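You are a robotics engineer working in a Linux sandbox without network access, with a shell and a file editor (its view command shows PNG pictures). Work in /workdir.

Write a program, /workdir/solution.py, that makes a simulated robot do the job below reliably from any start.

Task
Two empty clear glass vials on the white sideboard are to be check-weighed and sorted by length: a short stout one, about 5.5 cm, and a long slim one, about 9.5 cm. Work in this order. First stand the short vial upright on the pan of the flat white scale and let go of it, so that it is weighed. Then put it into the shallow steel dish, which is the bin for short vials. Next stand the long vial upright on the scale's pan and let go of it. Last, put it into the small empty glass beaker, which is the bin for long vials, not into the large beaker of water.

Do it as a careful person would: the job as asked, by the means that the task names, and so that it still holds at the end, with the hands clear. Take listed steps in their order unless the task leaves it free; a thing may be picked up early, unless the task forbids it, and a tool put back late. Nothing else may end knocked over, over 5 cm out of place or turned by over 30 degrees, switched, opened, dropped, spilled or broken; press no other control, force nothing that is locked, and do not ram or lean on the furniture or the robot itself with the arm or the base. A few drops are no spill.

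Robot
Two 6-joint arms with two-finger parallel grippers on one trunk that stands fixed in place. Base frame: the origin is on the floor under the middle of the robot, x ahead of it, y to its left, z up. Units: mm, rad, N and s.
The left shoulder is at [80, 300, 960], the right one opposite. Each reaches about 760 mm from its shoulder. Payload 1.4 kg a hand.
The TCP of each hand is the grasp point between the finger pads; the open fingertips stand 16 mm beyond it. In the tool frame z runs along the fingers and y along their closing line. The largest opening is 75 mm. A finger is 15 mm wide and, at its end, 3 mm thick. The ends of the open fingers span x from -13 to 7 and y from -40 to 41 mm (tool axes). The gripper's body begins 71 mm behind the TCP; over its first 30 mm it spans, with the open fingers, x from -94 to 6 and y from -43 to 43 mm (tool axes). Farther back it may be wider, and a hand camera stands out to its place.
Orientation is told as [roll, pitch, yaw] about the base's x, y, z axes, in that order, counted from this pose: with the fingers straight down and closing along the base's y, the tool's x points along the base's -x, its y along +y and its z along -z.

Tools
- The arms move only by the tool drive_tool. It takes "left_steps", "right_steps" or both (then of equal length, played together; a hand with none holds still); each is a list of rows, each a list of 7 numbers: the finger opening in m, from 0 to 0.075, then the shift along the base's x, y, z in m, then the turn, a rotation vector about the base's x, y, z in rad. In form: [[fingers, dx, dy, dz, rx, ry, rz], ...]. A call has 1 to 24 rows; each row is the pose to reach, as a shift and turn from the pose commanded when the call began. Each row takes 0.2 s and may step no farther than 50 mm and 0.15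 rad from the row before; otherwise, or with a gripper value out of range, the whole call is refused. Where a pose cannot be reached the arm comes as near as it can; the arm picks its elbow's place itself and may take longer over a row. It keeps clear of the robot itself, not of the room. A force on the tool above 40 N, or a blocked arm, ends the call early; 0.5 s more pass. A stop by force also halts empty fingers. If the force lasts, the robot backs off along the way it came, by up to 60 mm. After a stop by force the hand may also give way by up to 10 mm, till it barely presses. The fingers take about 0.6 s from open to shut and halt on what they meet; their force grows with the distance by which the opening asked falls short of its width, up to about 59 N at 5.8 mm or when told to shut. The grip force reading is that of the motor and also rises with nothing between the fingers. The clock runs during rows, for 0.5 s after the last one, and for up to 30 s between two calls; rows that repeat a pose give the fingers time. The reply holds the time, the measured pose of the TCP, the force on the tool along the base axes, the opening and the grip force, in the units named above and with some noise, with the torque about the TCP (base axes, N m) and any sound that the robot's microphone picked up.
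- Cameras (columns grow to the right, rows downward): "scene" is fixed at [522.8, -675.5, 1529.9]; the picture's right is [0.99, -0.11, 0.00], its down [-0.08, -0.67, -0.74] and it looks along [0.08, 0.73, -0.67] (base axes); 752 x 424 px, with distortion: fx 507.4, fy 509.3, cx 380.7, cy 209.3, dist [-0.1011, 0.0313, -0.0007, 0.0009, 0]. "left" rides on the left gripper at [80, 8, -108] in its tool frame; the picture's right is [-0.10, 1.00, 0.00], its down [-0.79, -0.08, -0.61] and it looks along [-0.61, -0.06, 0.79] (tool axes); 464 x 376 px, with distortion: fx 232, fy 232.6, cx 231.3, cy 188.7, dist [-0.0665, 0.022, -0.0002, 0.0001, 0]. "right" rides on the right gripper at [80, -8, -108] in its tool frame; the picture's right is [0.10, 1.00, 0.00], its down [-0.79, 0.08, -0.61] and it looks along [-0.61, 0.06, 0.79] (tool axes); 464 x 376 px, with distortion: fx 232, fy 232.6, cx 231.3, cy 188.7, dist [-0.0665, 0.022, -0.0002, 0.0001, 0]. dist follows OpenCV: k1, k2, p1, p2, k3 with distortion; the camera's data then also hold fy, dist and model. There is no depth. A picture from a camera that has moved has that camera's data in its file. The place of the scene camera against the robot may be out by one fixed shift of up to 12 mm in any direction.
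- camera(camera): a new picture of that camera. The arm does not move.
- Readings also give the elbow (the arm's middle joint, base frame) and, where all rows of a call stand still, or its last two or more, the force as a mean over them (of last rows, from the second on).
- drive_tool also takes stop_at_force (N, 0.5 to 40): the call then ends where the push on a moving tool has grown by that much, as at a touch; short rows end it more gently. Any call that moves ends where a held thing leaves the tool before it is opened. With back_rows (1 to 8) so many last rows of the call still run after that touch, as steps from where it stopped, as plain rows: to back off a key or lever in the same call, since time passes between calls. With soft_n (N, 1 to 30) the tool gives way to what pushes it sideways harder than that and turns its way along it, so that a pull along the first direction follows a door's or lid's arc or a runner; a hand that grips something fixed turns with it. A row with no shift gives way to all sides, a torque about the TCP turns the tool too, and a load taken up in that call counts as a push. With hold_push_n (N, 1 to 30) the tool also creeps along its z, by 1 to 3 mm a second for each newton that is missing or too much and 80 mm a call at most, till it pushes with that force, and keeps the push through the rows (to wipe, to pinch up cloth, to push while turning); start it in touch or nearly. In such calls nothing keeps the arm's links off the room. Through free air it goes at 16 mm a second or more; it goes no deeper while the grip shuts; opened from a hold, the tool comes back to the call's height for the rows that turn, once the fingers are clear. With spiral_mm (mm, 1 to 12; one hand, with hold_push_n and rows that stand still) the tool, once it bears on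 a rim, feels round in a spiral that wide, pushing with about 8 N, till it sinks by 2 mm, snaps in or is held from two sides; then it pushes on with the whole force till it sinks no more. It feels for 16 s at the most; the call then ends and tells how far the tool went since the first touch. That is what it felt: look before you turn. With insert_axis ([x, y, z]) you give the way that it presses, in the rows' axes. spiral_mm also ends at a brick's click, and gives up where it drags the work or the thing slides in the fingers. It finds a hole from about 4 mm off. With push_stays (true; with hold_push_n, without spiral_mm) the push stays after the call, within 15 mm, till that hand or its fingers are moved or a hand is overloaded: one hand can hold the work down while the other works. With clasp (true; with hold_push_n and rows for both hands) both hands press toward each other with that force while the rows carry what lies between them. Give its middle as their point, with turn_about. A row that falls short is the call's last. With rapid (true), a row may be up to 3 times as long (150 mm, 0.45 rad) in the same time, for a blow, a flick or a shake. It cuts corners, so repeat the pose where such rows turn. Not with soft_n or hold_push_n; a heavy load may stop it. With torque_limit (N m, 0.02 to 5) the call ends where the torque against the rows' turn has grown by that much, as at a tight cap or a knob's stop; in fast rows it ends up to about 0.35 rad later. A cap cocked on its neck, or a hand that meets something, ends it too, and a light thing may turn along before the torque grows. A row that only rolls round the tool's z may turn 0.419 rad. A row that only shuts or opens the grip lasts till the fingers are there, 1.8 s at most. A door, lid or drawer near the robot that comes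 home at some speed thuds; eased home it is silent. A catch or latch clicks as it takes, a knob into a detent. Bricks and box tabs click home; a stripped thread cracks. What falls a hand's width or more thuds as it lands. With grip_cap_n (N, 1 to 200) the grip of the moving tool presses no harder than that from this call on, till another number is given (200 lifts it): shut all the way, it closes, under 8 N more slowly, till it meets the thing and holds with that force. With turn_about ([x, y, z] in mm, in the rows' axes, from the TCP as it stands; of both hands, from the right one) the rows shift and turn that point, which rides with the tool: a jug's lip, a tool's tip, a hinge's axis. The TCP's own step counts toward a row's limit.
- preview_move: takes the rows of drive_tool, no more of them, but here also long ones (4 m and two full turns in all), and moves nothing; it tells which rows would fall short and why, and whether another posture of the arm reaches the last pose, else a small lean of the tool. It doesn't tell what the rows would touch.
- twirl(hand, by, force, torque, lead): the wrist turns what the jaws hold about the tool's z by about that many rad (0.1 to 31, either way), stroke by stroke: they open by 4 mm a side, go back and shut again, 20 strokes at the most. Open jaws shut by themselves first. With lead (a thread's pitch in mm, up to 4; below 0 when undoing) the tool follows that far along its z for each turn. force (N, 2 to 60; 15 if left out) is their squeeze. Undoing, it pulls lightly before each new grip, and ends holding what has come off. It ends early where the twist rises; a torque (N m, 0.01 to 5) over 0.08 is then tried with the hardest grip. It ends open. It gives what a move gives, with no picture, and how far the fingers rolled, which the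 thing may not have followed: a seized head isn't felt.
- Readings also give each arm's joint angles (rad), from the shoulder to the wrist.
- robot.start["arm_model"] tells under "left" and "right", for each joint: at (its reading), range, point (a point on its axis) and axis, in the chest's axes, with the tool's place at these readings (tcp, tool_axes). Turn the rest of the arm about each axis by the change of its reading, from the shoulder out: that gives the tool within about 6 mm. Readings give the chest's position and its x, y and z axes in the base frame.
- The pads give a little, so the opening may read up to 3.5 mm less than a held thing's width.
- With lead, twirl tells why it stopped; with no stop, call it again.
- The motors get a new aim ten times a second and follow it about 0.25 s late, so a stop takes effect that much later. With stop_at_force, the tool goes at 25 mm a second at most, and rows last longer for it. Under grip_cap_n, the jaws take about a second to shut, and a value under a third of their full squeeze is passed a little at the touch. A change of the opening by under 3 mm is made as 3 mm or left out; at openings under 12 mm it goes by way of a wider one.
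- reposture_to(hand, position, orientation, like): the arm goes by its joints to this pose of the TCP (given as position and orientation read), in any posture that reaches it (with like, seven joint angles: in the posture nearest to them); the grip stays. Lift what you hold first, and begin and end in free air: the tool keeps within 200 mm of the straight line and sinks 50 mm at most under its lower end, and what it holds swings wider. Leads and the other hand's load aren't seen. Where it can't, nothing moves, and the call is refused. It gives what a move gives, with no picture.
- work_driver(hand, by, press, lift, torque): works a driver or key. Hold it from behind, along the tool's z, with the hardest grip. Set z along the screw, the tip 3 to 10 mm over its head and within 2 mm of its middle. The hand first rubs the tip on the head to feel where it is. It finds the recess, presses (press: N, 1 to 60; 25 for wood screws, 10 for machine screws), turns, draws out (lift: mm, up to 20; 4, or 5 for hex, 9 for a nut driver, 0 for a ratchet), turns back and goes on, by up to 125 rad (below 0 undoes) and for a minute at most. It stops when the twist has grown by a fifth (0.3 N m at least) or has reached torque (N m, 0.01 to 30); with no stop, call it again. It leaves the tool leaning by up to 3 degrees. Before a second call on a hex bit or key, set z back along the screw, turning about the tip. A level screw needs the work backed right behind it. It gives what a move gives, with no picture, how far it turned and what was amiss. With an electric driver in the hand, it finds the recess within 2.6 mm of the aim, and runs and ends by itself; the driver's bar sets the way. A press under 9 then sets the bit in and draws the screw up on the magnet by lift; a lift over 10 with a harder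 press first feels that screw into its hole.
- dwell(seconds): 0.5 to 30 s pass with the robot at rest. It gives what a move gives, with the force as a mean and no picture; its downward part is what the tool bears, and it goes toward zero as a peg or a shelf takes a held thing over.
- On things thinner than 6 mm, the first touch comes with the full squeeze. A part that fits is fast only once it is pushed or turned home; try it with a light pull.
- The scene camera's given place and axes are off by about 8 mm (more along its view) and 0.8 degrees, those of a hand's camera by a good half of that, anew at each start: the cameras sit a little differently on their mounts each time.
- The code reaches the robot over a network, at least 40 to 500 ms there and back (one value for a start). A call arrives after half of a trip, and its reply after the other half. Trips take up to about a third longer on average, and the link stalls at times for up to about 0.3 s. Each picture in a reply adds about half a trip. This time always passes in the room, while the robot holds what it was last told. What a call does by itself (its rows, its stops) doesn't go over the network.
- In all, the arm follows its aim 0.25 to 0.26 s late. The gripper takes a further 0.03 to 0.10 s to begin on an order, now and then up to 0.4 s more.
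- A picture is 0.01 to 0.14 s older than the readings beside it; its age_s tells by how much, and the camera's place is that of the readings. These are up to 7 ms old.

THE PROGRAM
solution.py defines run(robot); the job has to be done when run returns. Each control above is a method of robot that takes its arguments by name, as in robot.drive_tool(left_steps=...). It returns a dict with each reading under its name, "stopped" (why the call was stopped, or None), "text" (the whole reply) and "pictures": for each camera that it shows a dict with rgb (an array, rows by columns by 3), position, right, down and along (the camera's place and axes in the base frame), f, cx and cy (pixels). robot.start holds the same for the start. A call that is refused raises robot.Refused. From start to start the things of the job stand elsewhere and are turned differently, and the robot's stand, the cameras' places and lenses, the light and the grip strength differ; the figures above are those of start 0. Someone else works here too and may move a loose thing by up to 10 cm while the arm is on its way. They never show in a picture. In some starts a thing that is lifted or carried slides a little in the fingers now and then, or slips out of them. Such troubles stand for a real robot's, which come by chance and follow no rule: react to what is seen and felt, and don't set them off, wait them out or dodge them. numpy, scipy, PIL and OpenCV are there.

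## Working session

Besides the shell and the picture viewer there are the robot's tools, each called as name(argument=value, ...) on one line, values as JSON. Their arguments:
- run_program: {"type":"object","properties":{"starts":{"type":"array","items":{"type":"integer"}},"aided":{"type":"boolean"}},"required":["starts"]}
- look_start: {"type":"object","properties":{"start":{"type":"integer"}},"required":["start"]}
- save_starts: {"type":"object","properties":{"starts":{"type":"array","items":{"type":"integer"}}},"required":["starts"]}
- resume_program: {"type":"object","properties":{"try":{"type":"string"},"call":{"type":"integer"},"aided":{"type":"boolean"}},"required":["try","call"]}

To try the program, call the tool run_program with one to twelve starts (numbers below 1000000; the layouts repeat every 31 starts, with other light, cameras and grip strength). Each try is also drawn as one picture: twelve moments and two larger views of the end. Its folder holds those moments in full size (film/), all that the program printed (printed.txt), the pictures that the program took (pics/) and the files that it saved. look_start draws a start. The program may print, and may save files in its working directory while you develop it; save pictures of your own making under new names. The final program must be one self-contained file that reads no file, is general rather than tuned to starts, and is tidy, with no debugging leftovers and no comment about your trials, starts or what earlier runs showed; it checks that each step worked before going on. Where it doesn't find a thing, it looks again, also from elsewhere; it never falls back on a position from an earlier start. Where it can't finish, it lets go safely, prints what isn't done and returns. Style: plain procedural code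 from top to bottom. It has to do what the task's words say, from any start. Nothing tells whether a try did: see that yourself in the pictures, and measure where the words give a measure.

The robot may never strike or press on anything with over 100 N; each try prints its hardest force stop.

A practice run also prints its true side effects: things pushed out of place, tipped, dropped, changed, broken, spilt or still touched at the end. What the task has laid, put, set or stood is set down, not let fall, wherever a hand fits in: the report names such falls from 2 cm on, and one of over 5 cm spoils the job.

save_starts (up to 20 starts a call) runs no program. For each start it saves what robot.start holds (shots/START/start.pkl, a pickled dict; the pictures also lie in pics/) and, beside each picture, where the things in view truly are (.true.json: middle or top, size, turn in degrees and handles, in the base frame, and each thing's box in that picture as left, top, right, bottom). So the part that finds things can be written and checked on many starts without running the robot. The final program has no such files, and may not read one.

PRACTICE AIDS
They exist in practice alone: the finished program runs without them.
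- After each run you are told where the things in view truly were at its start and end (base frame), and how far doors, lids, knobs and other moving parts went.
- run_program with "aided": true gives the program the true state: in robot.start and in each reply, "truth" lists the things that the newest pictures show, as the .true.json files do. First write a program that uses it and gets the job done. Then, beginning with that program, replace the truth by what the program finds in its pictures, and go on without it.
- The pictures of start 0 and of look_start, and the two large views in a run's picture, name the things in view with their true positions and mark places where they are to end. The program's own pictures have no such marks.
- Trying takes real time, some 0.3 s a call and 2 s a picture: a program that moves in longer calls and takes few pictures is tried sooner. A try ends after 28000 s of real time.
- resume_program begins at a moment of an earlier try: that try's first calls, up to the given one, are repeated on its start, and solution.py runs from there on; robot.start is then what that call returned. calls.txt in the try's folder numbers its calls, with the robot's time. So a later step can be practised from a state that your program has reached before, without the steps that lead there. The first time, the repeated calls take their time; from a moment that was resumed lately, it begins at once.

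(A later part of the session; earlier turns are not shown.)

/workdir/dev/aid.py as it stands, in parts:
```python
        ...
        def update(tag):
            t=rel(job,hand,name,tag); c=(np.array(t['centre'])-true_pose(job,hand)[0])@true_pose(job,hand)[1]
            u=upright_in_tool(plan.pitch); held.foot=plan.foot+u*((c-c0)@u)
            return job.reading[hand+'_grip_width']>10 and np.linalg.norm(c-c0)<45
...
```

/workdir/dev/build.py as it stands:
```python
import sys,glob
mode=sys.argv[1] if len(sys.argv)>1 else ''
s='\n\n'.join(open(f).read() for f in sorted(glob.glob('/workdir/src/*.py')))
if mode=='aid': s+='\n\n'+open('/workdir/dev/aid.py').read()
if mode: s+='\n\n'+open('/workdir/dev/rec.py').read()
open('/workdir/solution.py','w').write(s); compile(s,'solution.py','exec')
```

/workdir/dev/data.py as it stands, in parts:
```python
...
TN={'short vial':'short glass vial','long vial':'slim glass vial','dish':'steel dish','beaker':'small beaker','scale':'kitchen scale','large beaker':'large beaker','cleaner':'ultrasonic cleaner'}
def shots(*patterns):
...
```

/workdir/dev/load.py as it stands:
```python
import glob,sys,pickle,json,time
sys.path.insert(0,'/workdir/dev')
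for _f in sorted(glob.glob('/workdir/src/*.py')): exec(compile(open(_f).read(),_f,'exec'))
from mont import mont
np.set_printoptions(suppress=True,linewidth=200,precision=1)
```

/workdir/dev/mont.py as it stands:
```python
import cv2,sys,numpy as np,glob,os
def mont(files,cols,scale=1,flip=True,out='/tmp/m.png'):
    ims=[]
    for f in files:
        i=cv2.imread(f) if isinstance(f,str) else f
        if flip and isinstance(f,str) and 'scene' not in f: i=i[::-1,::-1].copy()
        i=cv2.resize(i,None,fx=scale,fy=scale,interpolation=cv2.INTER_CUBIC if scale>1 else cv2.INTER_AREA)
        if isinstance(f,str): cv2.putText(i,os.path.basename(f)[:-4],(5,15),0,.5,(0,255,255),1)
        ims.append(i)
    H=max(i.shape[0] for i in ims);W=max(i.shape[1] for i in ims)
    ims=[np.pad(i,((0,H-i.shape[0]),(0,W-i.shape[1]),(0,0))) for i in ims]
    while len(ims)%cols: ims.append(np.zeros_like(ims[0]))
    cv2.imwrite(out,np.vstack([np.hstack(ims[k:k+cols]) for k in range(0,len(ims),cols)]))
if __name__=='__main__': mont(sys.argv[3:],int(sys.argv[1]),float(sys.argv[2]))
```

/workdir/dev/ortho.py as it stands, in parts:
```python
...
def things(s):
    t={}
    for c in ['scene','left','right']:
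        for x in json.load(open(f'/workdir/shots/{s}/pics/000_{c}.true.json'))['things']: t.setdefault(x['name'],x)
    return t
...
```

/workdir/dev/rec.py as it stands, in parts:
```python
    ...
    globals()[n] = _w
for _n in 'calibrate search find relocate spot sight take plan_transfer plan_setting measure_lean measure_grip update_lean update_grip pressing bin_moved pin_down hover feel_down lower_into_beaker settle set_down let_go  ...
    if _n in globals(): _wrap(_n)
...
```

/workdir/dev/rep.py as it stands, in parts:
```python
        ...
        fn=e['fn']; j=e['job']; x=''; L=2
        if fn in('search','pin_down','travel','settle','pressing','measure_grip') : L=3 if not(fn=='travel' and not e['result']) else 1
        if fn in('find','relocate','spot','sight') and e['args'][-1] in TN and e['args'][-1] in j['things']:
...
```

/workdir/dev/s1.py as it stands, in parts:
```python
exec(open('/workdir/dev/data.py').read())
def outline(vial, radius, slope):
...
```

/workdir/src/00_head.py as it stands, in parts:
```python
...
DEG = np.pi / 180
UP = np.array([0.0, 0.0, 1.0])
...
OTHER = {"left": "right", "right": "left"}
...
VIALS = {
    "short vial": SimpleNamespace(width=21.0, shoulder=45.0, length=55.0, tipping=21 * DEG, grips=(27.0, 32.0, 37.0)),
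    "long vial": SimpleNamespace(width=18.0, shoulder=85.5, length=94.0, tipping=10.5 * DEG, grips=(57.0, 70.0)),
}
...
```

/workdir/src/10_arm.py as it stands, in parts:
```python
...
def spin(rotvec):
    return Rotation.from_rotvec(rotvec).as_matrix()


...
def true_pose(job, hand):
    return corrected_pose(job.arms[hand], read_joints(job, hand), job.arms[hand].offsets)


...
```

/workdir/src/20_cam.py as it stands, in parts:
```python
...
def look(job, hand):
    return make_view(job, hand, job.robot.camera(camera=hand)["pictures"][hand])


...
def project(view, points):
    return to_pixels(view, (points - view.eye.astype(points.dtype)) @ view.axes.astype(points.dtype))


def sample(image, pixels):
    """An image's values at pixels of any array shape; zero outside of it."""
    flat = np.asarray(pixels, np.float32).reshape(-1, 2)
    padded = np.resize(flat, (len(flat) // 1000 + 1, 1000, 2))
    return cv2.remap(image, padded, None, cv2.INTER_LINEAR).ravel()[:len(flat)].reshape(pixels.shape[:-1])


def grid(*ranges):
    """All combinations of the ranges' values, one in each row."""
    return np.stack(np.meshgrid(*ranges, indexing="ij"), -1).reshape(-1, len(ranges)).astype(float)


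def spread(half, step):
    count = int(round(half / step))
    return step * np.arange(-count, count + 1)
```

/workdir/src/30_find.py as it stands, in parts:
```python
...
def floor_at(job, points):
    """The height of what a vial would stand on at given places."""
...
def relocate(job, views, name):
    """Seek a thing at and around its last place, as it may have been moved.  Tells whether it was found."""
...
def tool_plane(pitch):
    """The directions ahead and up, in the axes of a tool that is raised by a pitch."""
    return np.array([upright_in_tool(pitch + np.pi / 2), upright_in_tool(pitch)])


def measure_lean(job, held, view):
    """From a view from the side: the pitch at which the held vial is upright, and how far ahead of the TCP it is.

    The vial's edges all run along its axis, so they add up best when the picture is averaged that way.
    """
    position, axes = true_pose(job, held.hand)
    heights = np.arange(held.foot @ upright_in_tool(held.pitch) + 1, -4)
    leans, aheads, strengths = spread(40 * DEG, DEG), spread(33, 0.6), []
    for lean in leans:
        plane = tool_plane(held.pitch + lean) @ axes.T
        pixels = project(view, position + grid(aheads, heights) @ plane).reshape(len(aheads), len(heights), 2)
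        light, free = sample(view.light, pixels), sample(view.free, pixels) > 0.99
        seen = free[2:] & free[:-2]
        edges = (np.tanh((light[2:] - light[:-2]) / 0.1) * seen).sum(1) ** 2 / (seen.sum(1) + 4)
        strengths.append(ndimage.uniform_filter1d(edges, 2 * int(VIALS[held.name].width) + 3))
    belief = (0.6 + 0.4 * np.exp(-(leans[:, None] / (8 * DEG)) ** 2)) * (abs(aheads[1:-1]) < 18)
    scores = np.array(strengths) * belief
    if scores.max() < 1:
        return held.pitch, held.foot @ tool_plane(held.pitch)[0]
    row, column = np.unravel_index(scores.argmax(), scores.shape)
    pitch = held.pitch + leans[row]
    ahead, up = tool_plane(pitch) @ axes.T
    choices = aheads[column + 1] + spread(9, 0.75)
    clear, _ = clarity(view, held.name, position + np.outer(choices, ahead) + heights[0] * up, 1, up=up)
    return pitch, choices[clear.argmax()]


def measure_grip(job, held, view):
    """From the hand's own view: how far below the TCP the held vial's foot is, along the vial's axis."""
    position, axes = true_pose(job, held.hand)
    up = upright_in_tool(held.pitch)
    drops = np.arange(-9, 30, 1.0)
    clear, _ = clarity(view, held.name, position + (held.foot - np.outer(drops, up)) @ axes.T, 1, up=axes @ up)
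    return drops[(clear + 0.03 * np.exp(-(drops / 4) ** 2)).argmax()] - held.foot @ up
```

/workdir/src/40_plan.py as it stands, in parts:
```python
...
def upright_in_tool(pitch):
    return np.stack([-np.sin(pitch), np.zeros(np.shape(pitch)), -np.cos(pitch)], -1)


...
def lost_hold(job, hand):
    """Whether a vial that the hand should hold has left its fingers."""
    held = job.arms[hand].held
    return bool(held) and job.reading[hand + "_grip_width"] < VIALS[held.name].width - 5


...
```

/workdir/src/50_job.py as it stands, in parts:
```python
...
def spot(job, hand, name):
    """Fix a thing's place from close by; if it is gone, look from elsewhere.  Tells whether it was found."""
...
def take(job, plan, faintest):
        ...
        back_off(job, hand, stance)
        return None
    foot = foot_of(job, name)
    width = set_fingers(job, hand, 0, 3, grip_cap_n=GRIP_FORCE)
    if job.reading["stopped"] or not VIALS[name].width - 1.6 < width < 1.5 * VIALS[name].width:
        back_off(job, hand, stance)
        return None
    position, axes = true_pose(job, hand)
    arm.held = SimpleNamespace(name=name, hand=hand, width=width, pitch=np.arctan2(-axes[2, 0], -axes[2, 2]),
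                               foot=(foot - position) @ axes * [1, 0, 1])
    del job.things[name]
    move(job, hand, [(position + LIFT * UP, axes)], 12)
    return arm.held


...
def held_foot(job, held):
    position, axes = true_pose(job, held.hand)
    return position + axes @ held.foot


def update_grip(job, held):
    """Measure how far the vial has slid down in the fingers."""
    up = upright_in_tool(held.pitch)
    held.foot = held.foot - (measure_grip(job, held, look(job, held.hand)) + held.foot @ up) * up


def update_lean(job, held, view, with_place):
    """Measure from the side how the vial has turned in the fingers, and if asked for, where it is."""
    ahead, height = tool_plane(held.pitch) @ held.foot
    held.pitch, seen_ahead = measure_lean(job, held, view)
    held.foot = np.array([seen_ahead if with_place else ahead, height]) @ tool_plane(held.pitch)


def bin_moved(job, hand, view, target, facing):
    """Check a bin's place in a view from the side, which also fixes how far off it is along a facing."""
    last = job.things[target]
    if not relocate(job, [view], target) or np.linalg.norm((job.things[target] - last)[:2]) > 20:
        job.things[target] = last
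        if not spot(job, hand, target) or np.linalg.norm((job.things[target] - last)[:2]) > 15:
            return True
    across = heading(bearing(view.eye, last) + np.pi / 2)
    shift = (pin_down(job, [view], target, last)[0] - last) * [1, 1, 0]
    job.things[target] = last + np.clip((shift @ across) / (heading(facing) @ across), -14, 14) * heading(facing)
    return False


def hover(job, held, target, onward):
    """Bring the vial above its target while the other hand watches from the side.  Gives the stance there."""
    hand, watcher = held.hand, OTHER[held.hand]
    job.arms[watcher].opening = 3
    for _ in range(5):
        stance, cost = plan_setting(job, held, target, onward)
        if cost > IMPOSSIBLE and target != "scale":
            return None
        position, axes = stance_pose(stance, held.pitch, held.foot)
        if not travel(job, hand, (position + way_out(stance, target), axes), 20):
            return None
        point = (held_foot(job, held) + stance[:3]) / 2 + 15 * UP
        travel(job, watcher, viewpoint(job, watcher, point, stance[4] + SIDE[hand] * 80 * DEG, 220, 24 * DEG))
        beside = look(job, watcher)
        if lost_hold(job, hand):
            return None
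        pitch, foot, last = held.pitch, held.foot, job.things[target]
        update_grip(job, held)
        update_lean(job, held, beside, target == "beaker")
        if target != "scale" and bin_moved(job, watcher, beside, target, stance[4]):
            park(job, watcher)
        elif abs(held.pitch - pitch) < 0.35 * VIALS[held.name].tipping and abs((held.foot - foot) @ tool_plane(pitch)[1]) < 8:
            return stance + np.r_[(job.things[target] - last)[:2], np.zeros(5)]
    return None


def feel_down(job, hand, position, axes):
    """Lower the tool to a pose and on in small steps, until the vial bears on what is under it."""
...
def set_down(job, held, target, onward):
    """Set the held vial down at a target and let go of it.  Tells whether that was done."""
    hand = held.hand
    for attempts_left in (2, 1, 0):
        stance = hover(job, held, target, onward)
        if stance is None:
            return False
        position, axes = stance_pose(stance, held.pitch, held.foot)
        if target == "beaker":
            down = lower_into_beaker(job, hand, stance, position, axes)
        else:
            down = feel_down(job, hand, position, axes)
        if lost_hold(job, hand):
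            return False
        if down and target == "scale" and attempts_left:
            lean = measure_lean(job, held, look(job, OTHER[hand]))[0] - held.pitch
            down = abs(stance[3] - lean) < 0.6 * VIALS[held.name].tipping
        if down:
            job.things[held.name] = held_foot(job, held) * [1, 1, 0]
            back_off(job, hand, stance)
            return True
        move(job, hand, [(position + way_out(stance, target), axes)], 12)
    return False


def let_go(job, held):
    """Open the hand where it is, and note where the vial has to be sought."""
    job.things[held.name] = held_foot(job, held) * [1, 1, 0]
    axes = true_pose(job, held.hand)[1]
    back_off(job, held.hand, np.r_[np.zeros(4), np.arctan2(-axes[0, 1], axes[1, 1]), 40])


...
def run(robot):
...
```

View /tmp/m.png

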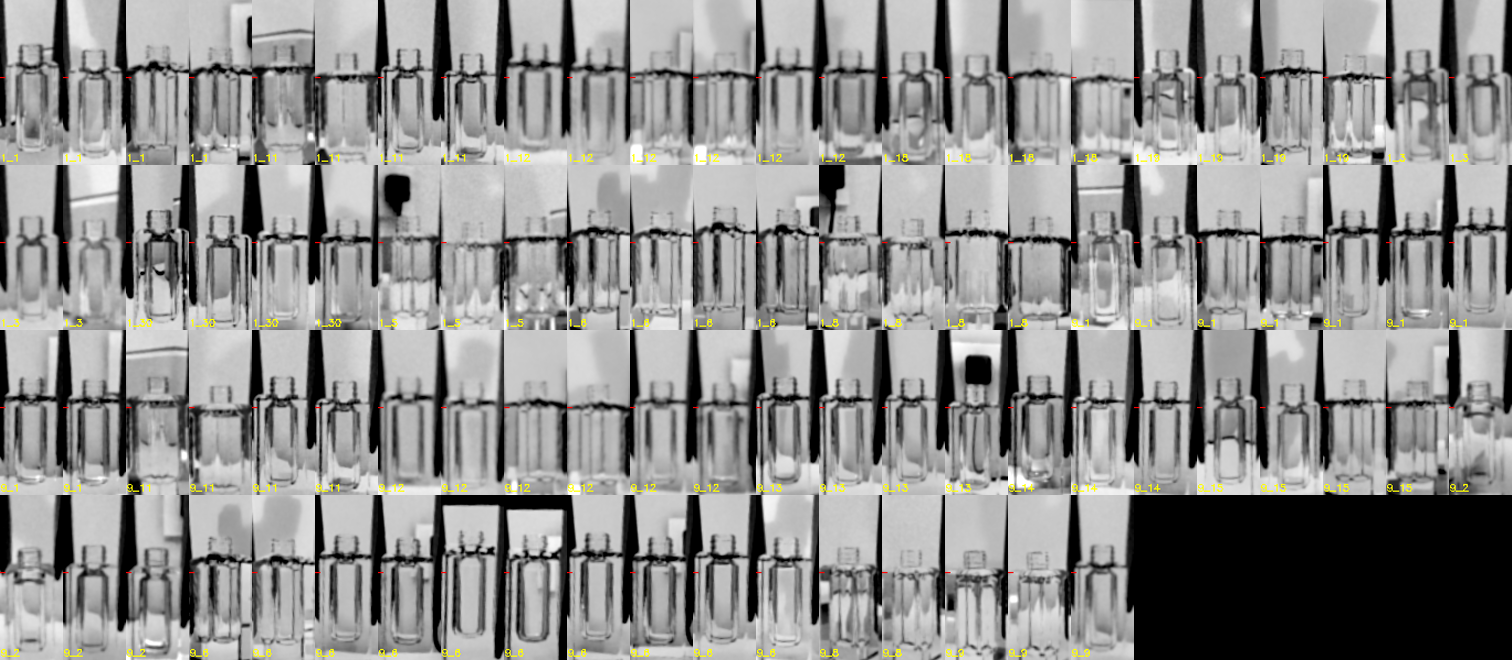

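```bash
cd /workdir; cat > /tmp/g4.py <<'E'
exec(open('/workdir/dev/load.py').read())
D=pickle.load(open('/tmp/grip.pkl','rb'))
def meas(d,w=6,body=1,calm=1):
    held=d['held']; view=d['view']; position,axes=d['p'],d['R']; vial=VIALS[held.name]
    ahead, upv = tool_plane(held.pitch)
    heights = np.arange(-32, 62, 0.5)
    points = (held.foot @ ahead) * ahead + heights[:, None, None] * upv + spread(w+3, 0.5)[:, None] * [0, 1, 0]
    strip = sample(view.light, project(view, position + points @ axes.T))
    level, upright = (np.tanh((ndimage.grey_closing(strip, size) - strip) / 0.4)[:,6:-6].mean(1) for size in ((15,1),(1,9)))
    def mean(x,a,b): return np.roll(ndimage.uniform_filter1d(x,2*(b-a)+1),-(a+b))
    sc = mean(level,-1,1) + body*mean(upright,-12,8) - calm*mean(level+upright,14,20)
    sc[(heights<-18)|(heights>40)]=-1
    hs=heights
    i=sc.argmax(); second=sc[abs(hs-hs[i])>5].max()
    return vial.shoulder-hs[i], sc[i], second
for kw in [dict(),dict(w=5),dict(w=4),dict(body=2),dict(body=2,w=5),dict(body=1.5,w=5,calm=1.5),dict(body=1,w=5,calm=.5)]:
  print(kw)
  for name in VIALS:
    R=np.array([[*meas(d,**kw),d['grip'],d['hover']] for d in D if d['held'].name==name]); e=R[:,0]-R[:,3]
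    print('  ',name,len(R),'err take %.1f±%.1f hover %.1f±%.1f'%(e[R[:,4]==0].mean(),e[R[:,4]==0].std(),e[R[:,4]==1].mean(),e[R[:,4]==1].std()),'min %.1f max %.1f'%(e.min(),e.max()),'score min %.2f med %.2f margin min %.2f ratio %.2f %.2f'%(R[:,1].min(),np.median(R[:,1]),(R[:,1]-R[:,2]).min(),*np.sort(R[:,2]/R[:,1])[[-1,-4]]))
E
python3 /tmp/g4.py
```

```text
{}
   short vial 162 err take -3.3±2.8 hover -3.2±3.0 min -8.5 max 5.4 score min 0.51 med 1.01 margin min 0.06 ratio 0.89 0.74
   long vial 72 err take -1.3±1.1 hover 0.3±1.4 min -4.0 max 3.3 score min 0.57 med 0.82 margin min 0.28 ratio 0.54 0.51
{'w': 5}
   short vial 162 err take -3.2±2.8 hover -3.1±2.9 min -8.8 max 5.4 score min 0.60 med 1.00 margin min 0.07 ratio 0.88 0.73
   long vial 72 err take -1.1±1.1 hover 0.5±1.4 min -4.0 max 3.8 score min 0.54 med 0.83 margin min 0.33 ratio 0.49 0.47
{'w': 4}
   short vial 162 err take -3.2±2.7 hover -3.1±2.9 min -8.3 max 5.4 score min 0.62 med 0.96 margin min 0.07 ratio 0.89 0.74
   long vial 72 err take -0.9±1.2 hover 0.8±1.5 min -3.5 max 4.3 score min 0.50 med 0.82 margin min 0.37 ratio 0.45 0.40
{'body': 2}
   short vial 162 err take -3.3±2.7 hover -3.2±2.9 min -8.5 max 5.4 score min 0.63 med 1.24 margin min 0.13 ratio 0.82 0.77
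   long vial 72 err take -1.2±1.1 hover 0.3±1.4 min -4.0 max 3.8 score min 0.67 med 1.09 margin min 0.23 ratio 0.72 0.64
{'body': 2, 'w': 5}
   short vial 162 err take -3.2±2.7 hover -3.2±2.9 min -8.8 max 5.4 score min 0.70 med 1.18 margin min 0.13 ratio 0.82 0.75
   long vial 72 err take -1.1±1.1 hover 0.5±1.4 min -4.0 max 3.8 score min 0.68 med 1.12 margin min 0.32 ratio 0.62 0.60
{'body': 1.5, 'w': 5, 'calm': 1.5}
   short vial 162 err take -3.2±2.8 hover -3.1±2.9 min -8.8 max 5.4 score min 0.57 med 1.07 margin min 0.07 ratio 0.90 0.77
   long vial 72 err take -1.1±1.1 hover 0.5±1.4 min -4.0 max 3.8 score min 0.63 med 0.96 margin min 0.35 ratio 0.55 0.54
{'body': 1, 'w': 5, 'calm': 0.5}
   short vial 162 err take -3.2±2.8 hover -3.1±2.9 min -8.8 max 5.4 score min 0.62 med 1.02 margin min 0.08 ratio 0.87 0.70
   long vial 72 err take -1.1±1.1 hover 0.5±1.4 min -4.0 max 3.8 score min 0.56 med 0.83 margin min 0.33 ratio 0.50 0.48
```

```bash
cd /workdir
cat > /tmp/w1.py <<'E'
exec(open('/workdir/dev/data.py').read())
D=[]
for s in shots('011_*','009_*','008_*'):
    if s.fns[-2:]==['hover','look'] and s.held and s.held.hand!=s.hand:
        h=s.held; t=s.T.get(TN[h.name])
        if t is None or s.job.reading[h.hand+'_grip_width']<14: continue
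        view=s.view(); view.picture={k:x for k,x in view.picture.items() if k!='rgb'}
        tgt=[e for e in s.notes if e['fn']=='plan_setting']
        D.append(SimpleNamespace(run=s.run,k=s.k,view=view,job=s.job,held=h,t=t,T=s.T))
        s.job.reading={k:v for k,v in s.job.reading.items() if k!='pictures'}
# thin out repeats
out=[];n={}
for d in D:
    key=(d.run,d.held.name,d.held.hand,round(d.held.width,1)); n[key]=n.get(key,0)+1
    if n[key]<=3: out.append(d)
pickle.dump(out,open('/tmp/watch.pkl','wb')); print(len(out))
E
python3 /tmp/w1.py; ls -la /tmp/watch.pkl
cat > /tmp/w2.py <<'E'
exec(open('/workdir/dev/data.py').read())
sys.path.insert(0,'/workdir/dev')
from mont import mont
D=pickle.load(open('/tmp/watch.pkl','rb')); ims=[]
for d in D:
    h=d.held
    if h.name!=sys.argv[1]: continue
    v=VIALS[h.name]; p,R=true_pose(d.job,h.hand); ah,up=tool_plane(h.pitch)@R.T
    c=np.array(d.t['centre'],float); grip=(p-c)@up+v.length/2; h.foot=np.array([h.foot@tool_plane(h.pitch)[0],-grip])@tool_plane(h.pitch)
    pitch,a=measure_lean(d.job,h,d.view); ah2,up2=tool_plane(pitch)@R.T
    e=(p+a*ah2+(v.length/2-grip)*up2-c)@ah2
    hs=np.arange(45,-110,-0.8); xs=spread(45,0.8); g=grid(hs,xs)
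    im=sample(d.view.light,project(d.view,p+g[:,:1]*up+g[:,1:]*ah)).reshape(len(hs),len(xs))
    im=cv2.cvtColor(np.uint8(np.clip((im-np.percentile(im,80))*150+200,0,255)),8)
    tr=(c-p)@ah
    cv2.circle(im,(int(56+tr/.8),int((45-(c-p)@up)/.8)),2,(0,255,0),-1); cv2.circle(im,(int(56+(tr+e)/.8),int((45-(c-p)@up)/.8)+6),2,(0,0,255),-1)
    ray=p-d.view.eye; ang=np.arcsin(ray@ah/np.linalg.norm(ray))/DEG
    cv2.putText(im,'%s e%.0f'%(d.run[2:],e),(0,10),0,.35,(0,255,255),1);cv2.putText(im,'%.0f %.0fd'%(np.linalg.norm(ray),ang),(0,190),0,.35,(255,0,0),1); ims.append(im)
print(len(ims)); mont(ims[:48],12,1.1)
E
python3 /tmp/w2.py "long vial"
```

```text
0
-rw-r--r-- 1 agent agent 5 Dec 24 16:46 /tmp/watch.pkl
0Traceback (most recent call last):
  File "/tmp/w2.py", line 19, in <module>
    print(len(ims)); mont(ims[:48],12,1.1)
                     ~~~~^^^^^^^^^^^^^^^^^
  File "/workdir/dev/mont.py", line 10, in mont
    H=max(i.shape[0] for i in ims);W=max(i.shape[1] for i in ims)
ValueError: max() iterable argument is empty
```

View /tmp/m.png

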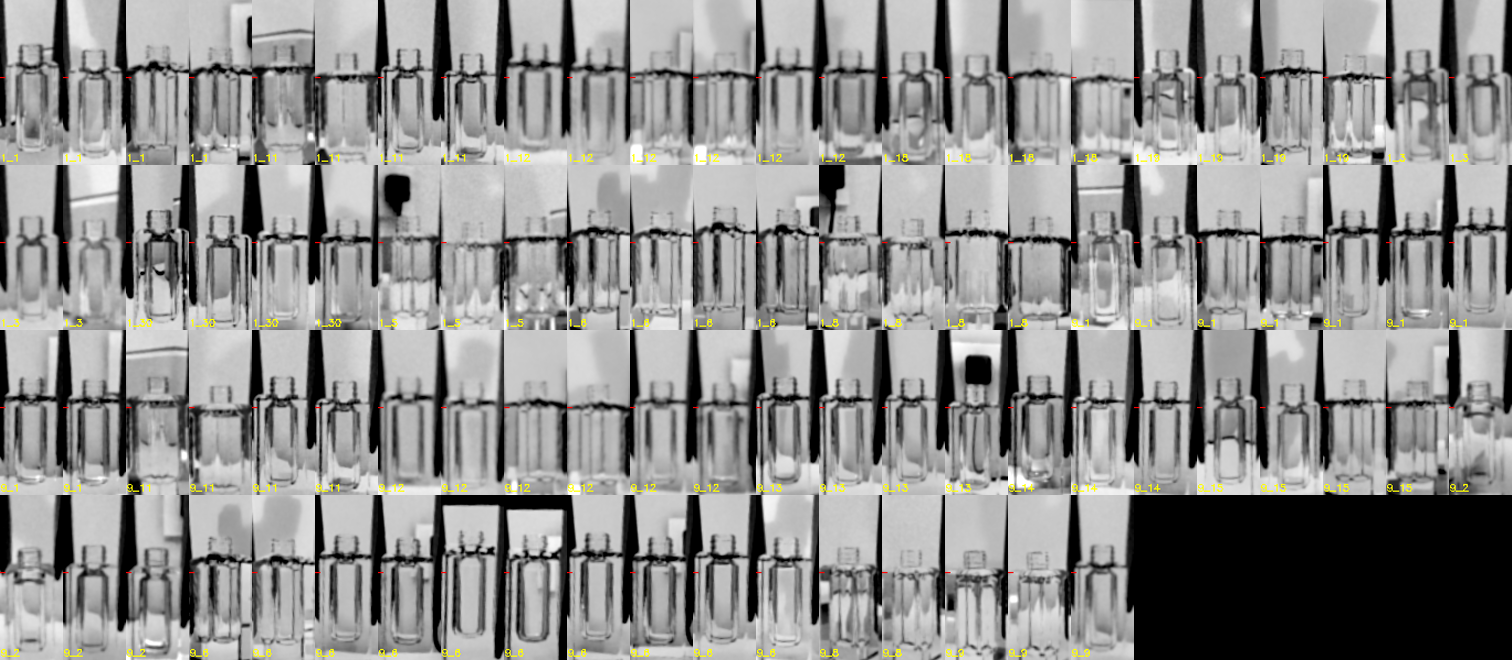

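```bash
cd /workdir; sed -i "s/s.fns\[-2:\]==\['hover','look'\]/s.fns[-1]=='hover'/" /tmp/w1.py; python3 /tmp/w1.py && python3 /tmp/w2.py "long vial"
```

```text
106
40
```

View /tmp/m.png

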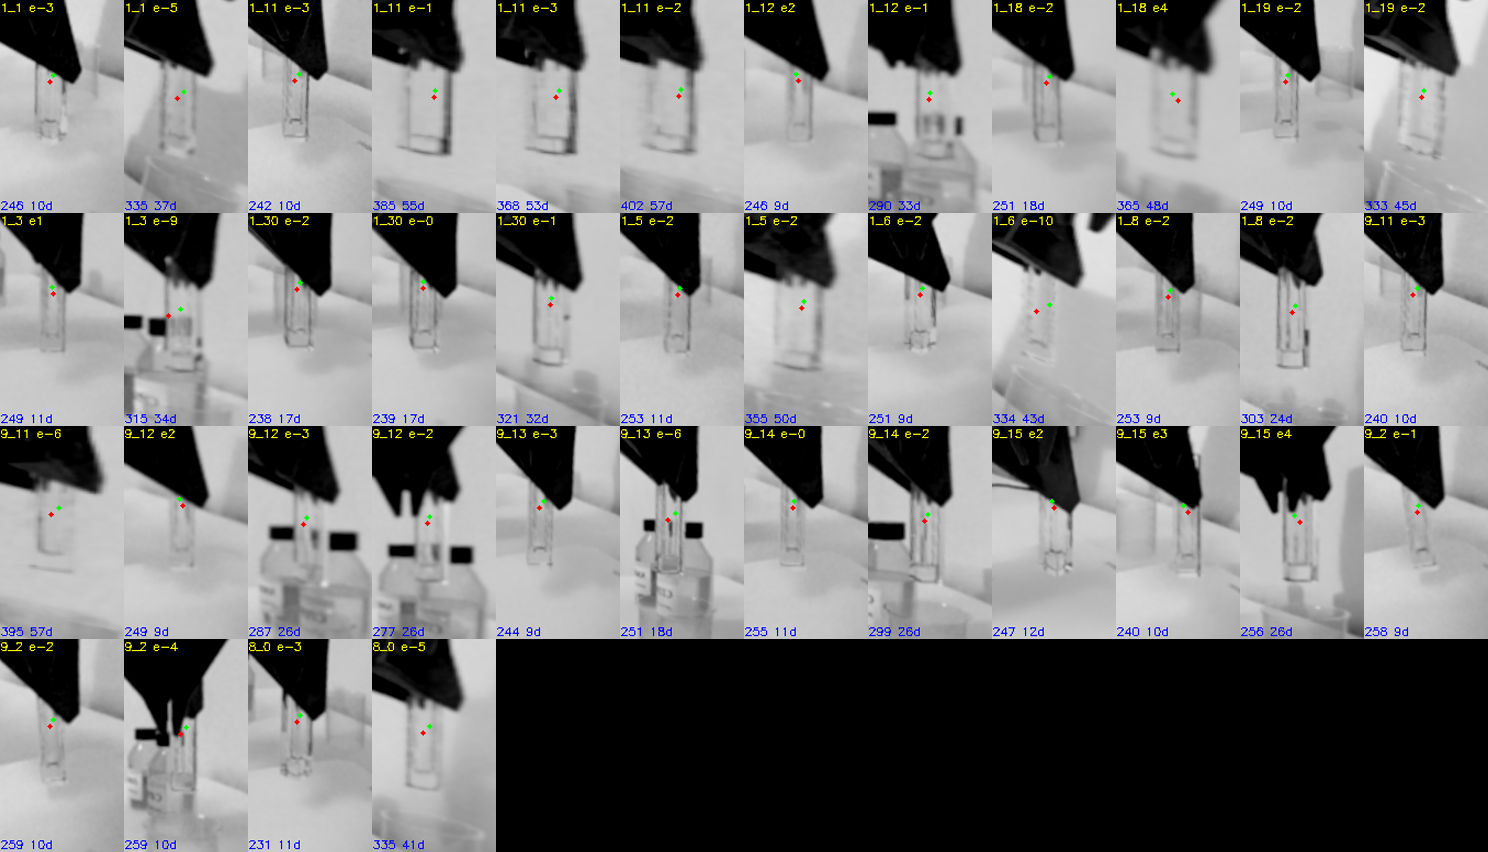

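```bash
cd /workdir; cat > /tmp/w3.py <<'E'
exec(open('/workdir/dev/data.py').read())
for d in sorted(glob.glob('runs/011_*')+glob.glob('runs/009_*')+glob.glob('runs/008_*')):
    P=pickle.load(open(d+'/log.pkl','rb')); T={}; reading=P['start']; out=[]; 
    for e in P['log']:
        if e['name']!='note':
            T.update({t['name']:t for t in e['out'].get('truth') or []})
            if e['name']!='camera': reading=e['out']
            continue
        j=e['job']; held=[a.held for a in j['arms'].values() if a.held]
        if e['fn']=='plan_setting': tgt=e['args'][-1]
        if held and held[0].name=='long vial' and e['fn'] in('update_grip','bin_moved') and e['caller']=='hover' and tgt=='beaker':
            h=held[0]; p,R=true_pose(SimpleNamespace(reading=reading,arms=j['arms']),h.hand); up=R@upright_in_tool(h.pitch); F=spin(np.arctan2(-R[0,1],R[1,1])*UP)
            ev=(p+R@h.foot+up*47-np.array(T[TN['long vial']]['centre']))@F; eb=(np.r_[j['things']['beaker'][:2],0]-np.array(T[TN['beaker']]['centre']))@F
            out.append('v%3.0f,%2.0f b%3.0f,%2.0f rel %3.0f,%2.0f'%(*ev[:2],*eb[:2],*(ev-eb)[:2]))
    print(d[5:].ljust(12),' | '.join(out[:2]))
E
python3 /tmp/w3.py; python3 dev/rep.py 2 runs/009_start2 runs/008_start0 runs/009_start9 | grep -E "==|update_lean|update_grip|take " | cut -c1-130 | grep -v "^$" | head -60
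```

```text
008_start0   
009_start1   
009_start11  v  1, 1 b  0,-1 rel   0, 2
009_start12  v  1,-2 b  4,-2 rel  -2,-0 | v -3, 2 b  1, 4 rel  -4,-2
009_start13  v  4,-0 b  3, 1 rel   1,-2
009_start14  v  1, 0 b  3, 2 rel  -2,-2
009_start15  v  4,-4 b  4,-3 rel  -0,-1
009_start2   v -1,-1 b  4, 2 rel  -4,-3
009_start6   
009_start8   
009_start9   
011_start1   v -0, 1 b  4,-2 rel  -4, 3 | v -5, 1 b -5,-2 rel   1, 3
011_start11  v -2, 2 b  1,-1 rel  -2, 3 | v 18, 2 b -8,-1 rel  25, 3
011_start12  v -1,-2 b  5,-2 rel  -6,-1 | v -1,-2 b  3,-2 rel  -3,-1
011_start18  v  4,-3 b  2,-4 rel   2, 1 | v  5,-3 b  1,-4 rel   4, 1
011_start19  v  1,-1 b  2,-2 rel  -0, 1 | v -1,-1 b -7,-2 rel   6, 1
011_start3   v  1,-1 b  3,-3 rel  -1, 3 | v-14,-1 b  3,-3 rel -17, 3
011_start30  v  4, 1 b  6,-0 rel  -3, 1 | v -1, 1 b -1,-0 rel   0, 1
011_start5   v  2, 1 b -3,-2 rel   6, 2 | v -2, 1 b -4,-2 rel   3, 2
011_start6   v  4, 2 b  3,-0 rel   1, 2 | v -9, 2 b-11,-0 rel   1, 2
011_start8   v  5,-0 b  1,-1 rel   4, 0 | v -1,-0 b -3,-1 rel   2, 0
== 009_start2 OK t0/0 165 calls NO:find weak-0.69 r0/1 weak-0.64 weak-0.63 NO:relocate NO:relocate reach r0/2 weak0.00 r0/3 weak-2
   28 take  -> {hand=left width=20.8 pitch=0.94 foot=[30.1 -0.  21.4]}  err(ahead,side,up) [ 1.   0.4 16.9] tilt est 0 true 13 foo
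   29 update_grip  -> None  err(ahead,side,up) [0.9 0.4 2.9] tilt est 0 true 13 foot 807
   33 update_grip  -> None  err(ahead,side,up) [ 2.7 -2.8  3.2] tilt est 1 true 13 foot 835
   33 update_lean  -> None  err(ahead,side,up) [ 7.8 -2.8  3.6] tilt est 12 true 13 foot 835
   37 update_grip  -> None  err(ahead,side,up) [ 9.3 -3.   0.5] tilt est 0 true 1 foot 842
   37 update_lean  -> None  err(ahead,side,up) [ 9.3 -3.   0.5] tilt est 0 true 1 foot 842
   57 take  -> {hand=left width=20.5 pitch=0.8 foot=[21.5 -0.  20.4]}  err(ahead,side,up) [ 5.2 -0.1  0.3] tilt est 0 true 0 foot 
   58 update_grip  -> None  err(ahead,side,up) [ 5.2 -0.1 -3.7] tilt est 0 true 0 foot 841
   62 update_grip  -> None  err(ahead,side,up) [ 3.6  0.6 -7. ] tilt est 0 true 4 foot 831
   62 update_lean  -> None  err(ahead,side,up) [ 3.8  0.6 -7. ] tilt est 1 true 4 foot 831
   82 update_grip  -> None  err(ahead,side,up) [ 3.9 -2.7 -7.1] tilt est 1 true 2 foot 834
   82 update_lean  -> None  err(ahead,side,up) [ 3.5 -2.7 -7.1] tilt est 3 true 2 foot 834
   91 update_grip  -> None  err(ahead,side,up) [ 3.4 -1.2  2.5] tilt est 0 true 5 foot 834
   91 update_lean  -> None  err(ahead,side,up) [ 3.4 -1.2  2.5] tilt est 1 true 5 foot 834
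   95 update_grip  -> None  err(ahead,side,up) [ 2.4 -1.7  5.9] tilt est 0 true 3 foot 823
   95 update_lean  -> None  err(ahead,side,up) [ 2.3 -1.7  5.8] tilt est 3 true 3 foot 823
   118 take  -> {hand=right width=17.2 pitch=0.87 foot=[42.7  0.  35.2]}  err(ahead,side,up) [ 1.5 -0.7  6.1] tilt est 1 true 8 fo
   119 update_grip  -> None  err(ahead,side,up) [ 1.5 -0.7  5.1] tilt est 1 true 8 foot 815
   123 update_grip  -> None  err(ahead,side,up) [4.2 2.9 4.4] tilt est 1 true 7 foot 833
   123 update_lean  -> None  err(ahead,side,up) [4.8 2.9 4.3] tilt est 3 true 7 foot 833
   127 update_grip  -> None  err(ahead,side,up) [5.6 3.4 8.3] tilt est 0 true 4 foot 832
   127 update_lean  -> None  err(ahead,side,up) [5.8 3.4 8.2] tilt est 3 true 4 foot 832
   150 take  -> {hand=right width=17.3 pitch=0.79 foot=[47.4  0.  46.7]}  err(ahead,side,up) [-1.1 -0.6  0. ] tilt est 0 true 0 fo
   151 update_grip  -> None  err(ahead,side,up) [-1.1 -0.6 -5. ] tilt est 0 true 0 foot 845
   155 update_grip  -> None  err(ahead,side,up) [-0.6 -1.  -5.1] tilt est 1 true 1 foot 896
   155 update_lean  -> None  err(ahead,side,up) [-1.5 -1.  -5.1] tilt est 2 true 1 foot 896
== 008_start0 OK t0/0 133 calls weak0.00 r0/1 weak0.00 weak-2.19 r7/1 weak0.00 r0/1 weak0.00 weak-0.73 weak-2.92 r12/4
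   28 take  -> {hand=right width=20.7 pitch=0.8 foot=[22.3 -0.  21.7]}  err(ahead,side,up) [ 0.7 -0.4  0.2] tilt est 0 true 0 foot
   57 take  -> {hand=right width=20.9 pitch=0.94 foot=[30.6  0.  21.9]}  err(ahead,side,up) [0.9 1.5 0.6] tilt est 0 true 1 foot 8
   88 take  -> {hand=right width=23.9 pitch=0.74 foot=[40.6  0.  41.6]}  err(ahead,side,up) [2.3 0.1 0.6] tilt est 0 true 1 foot 8
   117 take  -> {hand=right width=24.1 pitch=1.15 foot=[61.7  0.  26.8]}  err(ahead,side,up) [ 0.4 -0.8  1.4] tilt est 0 true 0 foTraceback (most recent call last):
  File "/workdir/dev/rep.py", line 38, in <module>
    if fn=='sight' and e['result'][1]<0.18: L=1; flags.append('weak%.2f'%e['result'][1])
                       ~~~~~~~~~~~^^^
TypeError: 'NoneType' object is not subscriptable
```

```bash
cd /workdir; python3 - <<'E'
import re
def sub(f,a,b):
    s=open(f).read(); assert s.count(a)==1,(f,a,s.count(a)); open(f,'w').write(s.replace(a,b))
s=open('src/30_find.py').read()
i=s.index('def measure_lean')
s=s[:i]+'''def measure_lean(job, held, view):
    """From a view from the side: the tool's pitch at which the held vial is upright.

    The vial's edges all run along its axis, so they add up best when the picture is averaged that way.
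    """
    position, axes = true_pose(job, held.hand)
    heights = np.arange(held.foot @ upright_in_tool(held.pitch) + 1, -4)
    leans, aheads, strengths = spread(40 * DEG, DEG), spread(33, 0.6), []
    for lean in leans:
        plane = tool_plane(held.pitch + lean) @ axes.T
        pixels = project(view, position + grid(aheads, heights) @ plane).reshape(len(aheads), len(heights), 2)
        light, free = sample(view.light, pixels), sample(view.free, pixels) > 0.99
        seen = free[2:] & free[:-2]
        edges = (np.tanh((light[2:] - light[:-2]) / 0.1) * seen).sum(1) ** 2 / (seen.sum(1) + 4)
        strengths.append(ndimage.uniform_filter1d(edges, 2 * int(VIALS[held.name].width) + 3)[abs(aheads[1:-1]) < 18].max())
    scores = np.array(strengths) * (0.6 + 0.4 * np.exp(-(leans / (8 * DEG)) ** 2))
    return held.pitch + (leans[scores.argmax()] if scores.max() > 1 else 0)


def measure_shoulder(job, held, view, lowest):
    """From the hand's own view: how far above the TCP the held vial's shoulder is, at most 'lowest' below its last place.

    It shows between the fingers as a thin dark line, with upright lines below it and nothing above the neck.
    """
    def mean_over(values, start, end):
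        return np.roll(ndimage.uniform_filter1d(values, 2 * (end - start) + 1), -start - end)

    position, axes = true_pose(job, held.hand)
    ahead, up = tool_plane(held.pitch)
    heights = np.arange(-32, 70, 0.5)
    points = (held.foot @ ahead) * ahead + heights[:, None, None] * up + spread(8, 0.5)[:, None] * [0, 1, 0]
    strip = sample(view.light, project(view, position + points @ axes.T))
    level, upright = (np.tanh((ndimage.grey_closing(strip, size) - strip) / 0.4)[:, 6:-6].mean(1)
                      for size in ((15, 1), (1, 9)))
    scores = mean_over(level, -1, 1) + 1.5 * mean_over(upright, -12, 8) - 0.7 * mean_over(level + upright, 14, 20)
    slides = held.foot @ up + held.shoulder - heights
    scores += 0.2 * np.exp(-(slides / 5) ** 2)
    return heights[np.where((slides > -12) & (slides < lowest) & (heights > -18), scores, -np.inf).argmax()]
'''
open('src/30_find.py','w').write(s)
f='src/50_job.py'
sub(f,'''    arm.held = SimpleNamespace(name=name, hand=hand, width=width, pitch=np.arctan2(-axes[2, 0], -axes[2, 2]),
                               foot=(foot - position) @ axes * [1, 0, 1])
    del job.things[name]
''','''    held = arm.held = SimpleNamespace(name=name, hand=hand, width=width, pitch=np.arctan2(-axes[2, 0], -axes[2, 2]),
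                                      foot=(foot - position) @ axes * [1, 0, 1], shoulder=VIALS[name].shoulder)
    held.shoulder = measure_shoulder(job, held, look(job, hand), 6) - held.foot @ upright_in_tool(held.pitch)
    del job.things[name]
''')
sub(f,"    return arm.held\n","    return held\n")
s=open(f).read(); a=s.index('def update_grip'); b=s.index('def hover')
s=s[:a]+'''def update_grip(job, held):
    """Measure how far the vial has slid down in the fingers."""
    up = upright_in_tool(held.pitch)
    height = measure_shoulder(job, held, look(job, held.hand), 30) - held.shoulder
    held.foot = held.foot + (height - held.foot @ up) * up


def update_lean(job, held, view):
    """Measure from the side how the vial has turned in the fingers, taking its middle to have stayed."""
    middle = held.foot + VIALS[held.name].length / 2 * upright_in_tool(held.pitch)
    held.pitch = measure_lean(job, held, view)
    held.foot = middle - VIALS[held.name].length / 2 * upright_in_tool(held.pitch)


def bin_moved(job, hand, view, target):
    """Check a bin's place in a view, and from closer by if it is not there.  Tells whether it has left it."""
    last = job.things[target]
    for seek in (lambda: relocate(job, [view], target), lambda: spot(job, hand, target)):
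        if seek() and np.linalg.norm((job.things[target] - last)[:2]) < 18:
            job.things[target] = last
            return False
    return True


'''+s[b:]
open(f,'w').write(s)
sub(f,'''        pitch, foot, last = held.pitch, held.foot, job.things[target]
        update_grip(job, held)
        update_lean(job, held, beside, target == "beaker")
        if target != "scale" and bin_moved(job, watcher, beside, target, stance[4]):
''','''        pitch, foot = held.pitch, held.foot
        update_grip(job, held)
        update_lean(job, held, beside)
        if target != "scale" and bin_moved(job, watcher, beside, target):
''')
sub(f,"            return stance + np.r_[(job.things[target] - last)[:2], np.zeros(5)]\n","            return stance\n")
sub(f,"look(job, OTHER[hand]))[0] - held.pitch","look(job, OTHER[hand])) - held.pitch")
sub(f,'''    """Open the hand where it is, and note where the vial has to be sought."""
    job.things[held.name] = held_foot(job, held) * [1, 1, 0]
    axes = true_pose(job, held.hand)[1]
''','''    """Lower the vial onto what is under it, open the hand and note where the vial has to be sought."""
    (position, axes), foot = true_pose(job, held.hand), held_foot(job, held)
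    if not lost_hold(job, held.hand):
        feel_down(job, held.hand, position + (floor_at(job, foot) - foot[2]) * UP, axes)
    job.things[held.name] = foot * [1, 1, 0]
''')
E
sed -i 's/measure_lean measure_grip/measure_lean measure_shoulder/' dev/rec.py; sed -i "s/'pressing','measure_grip'/'pressing','measure_shoulder'/" dev/rep.py
python3 dev/build.py dbg
```

```text
(no output)
```

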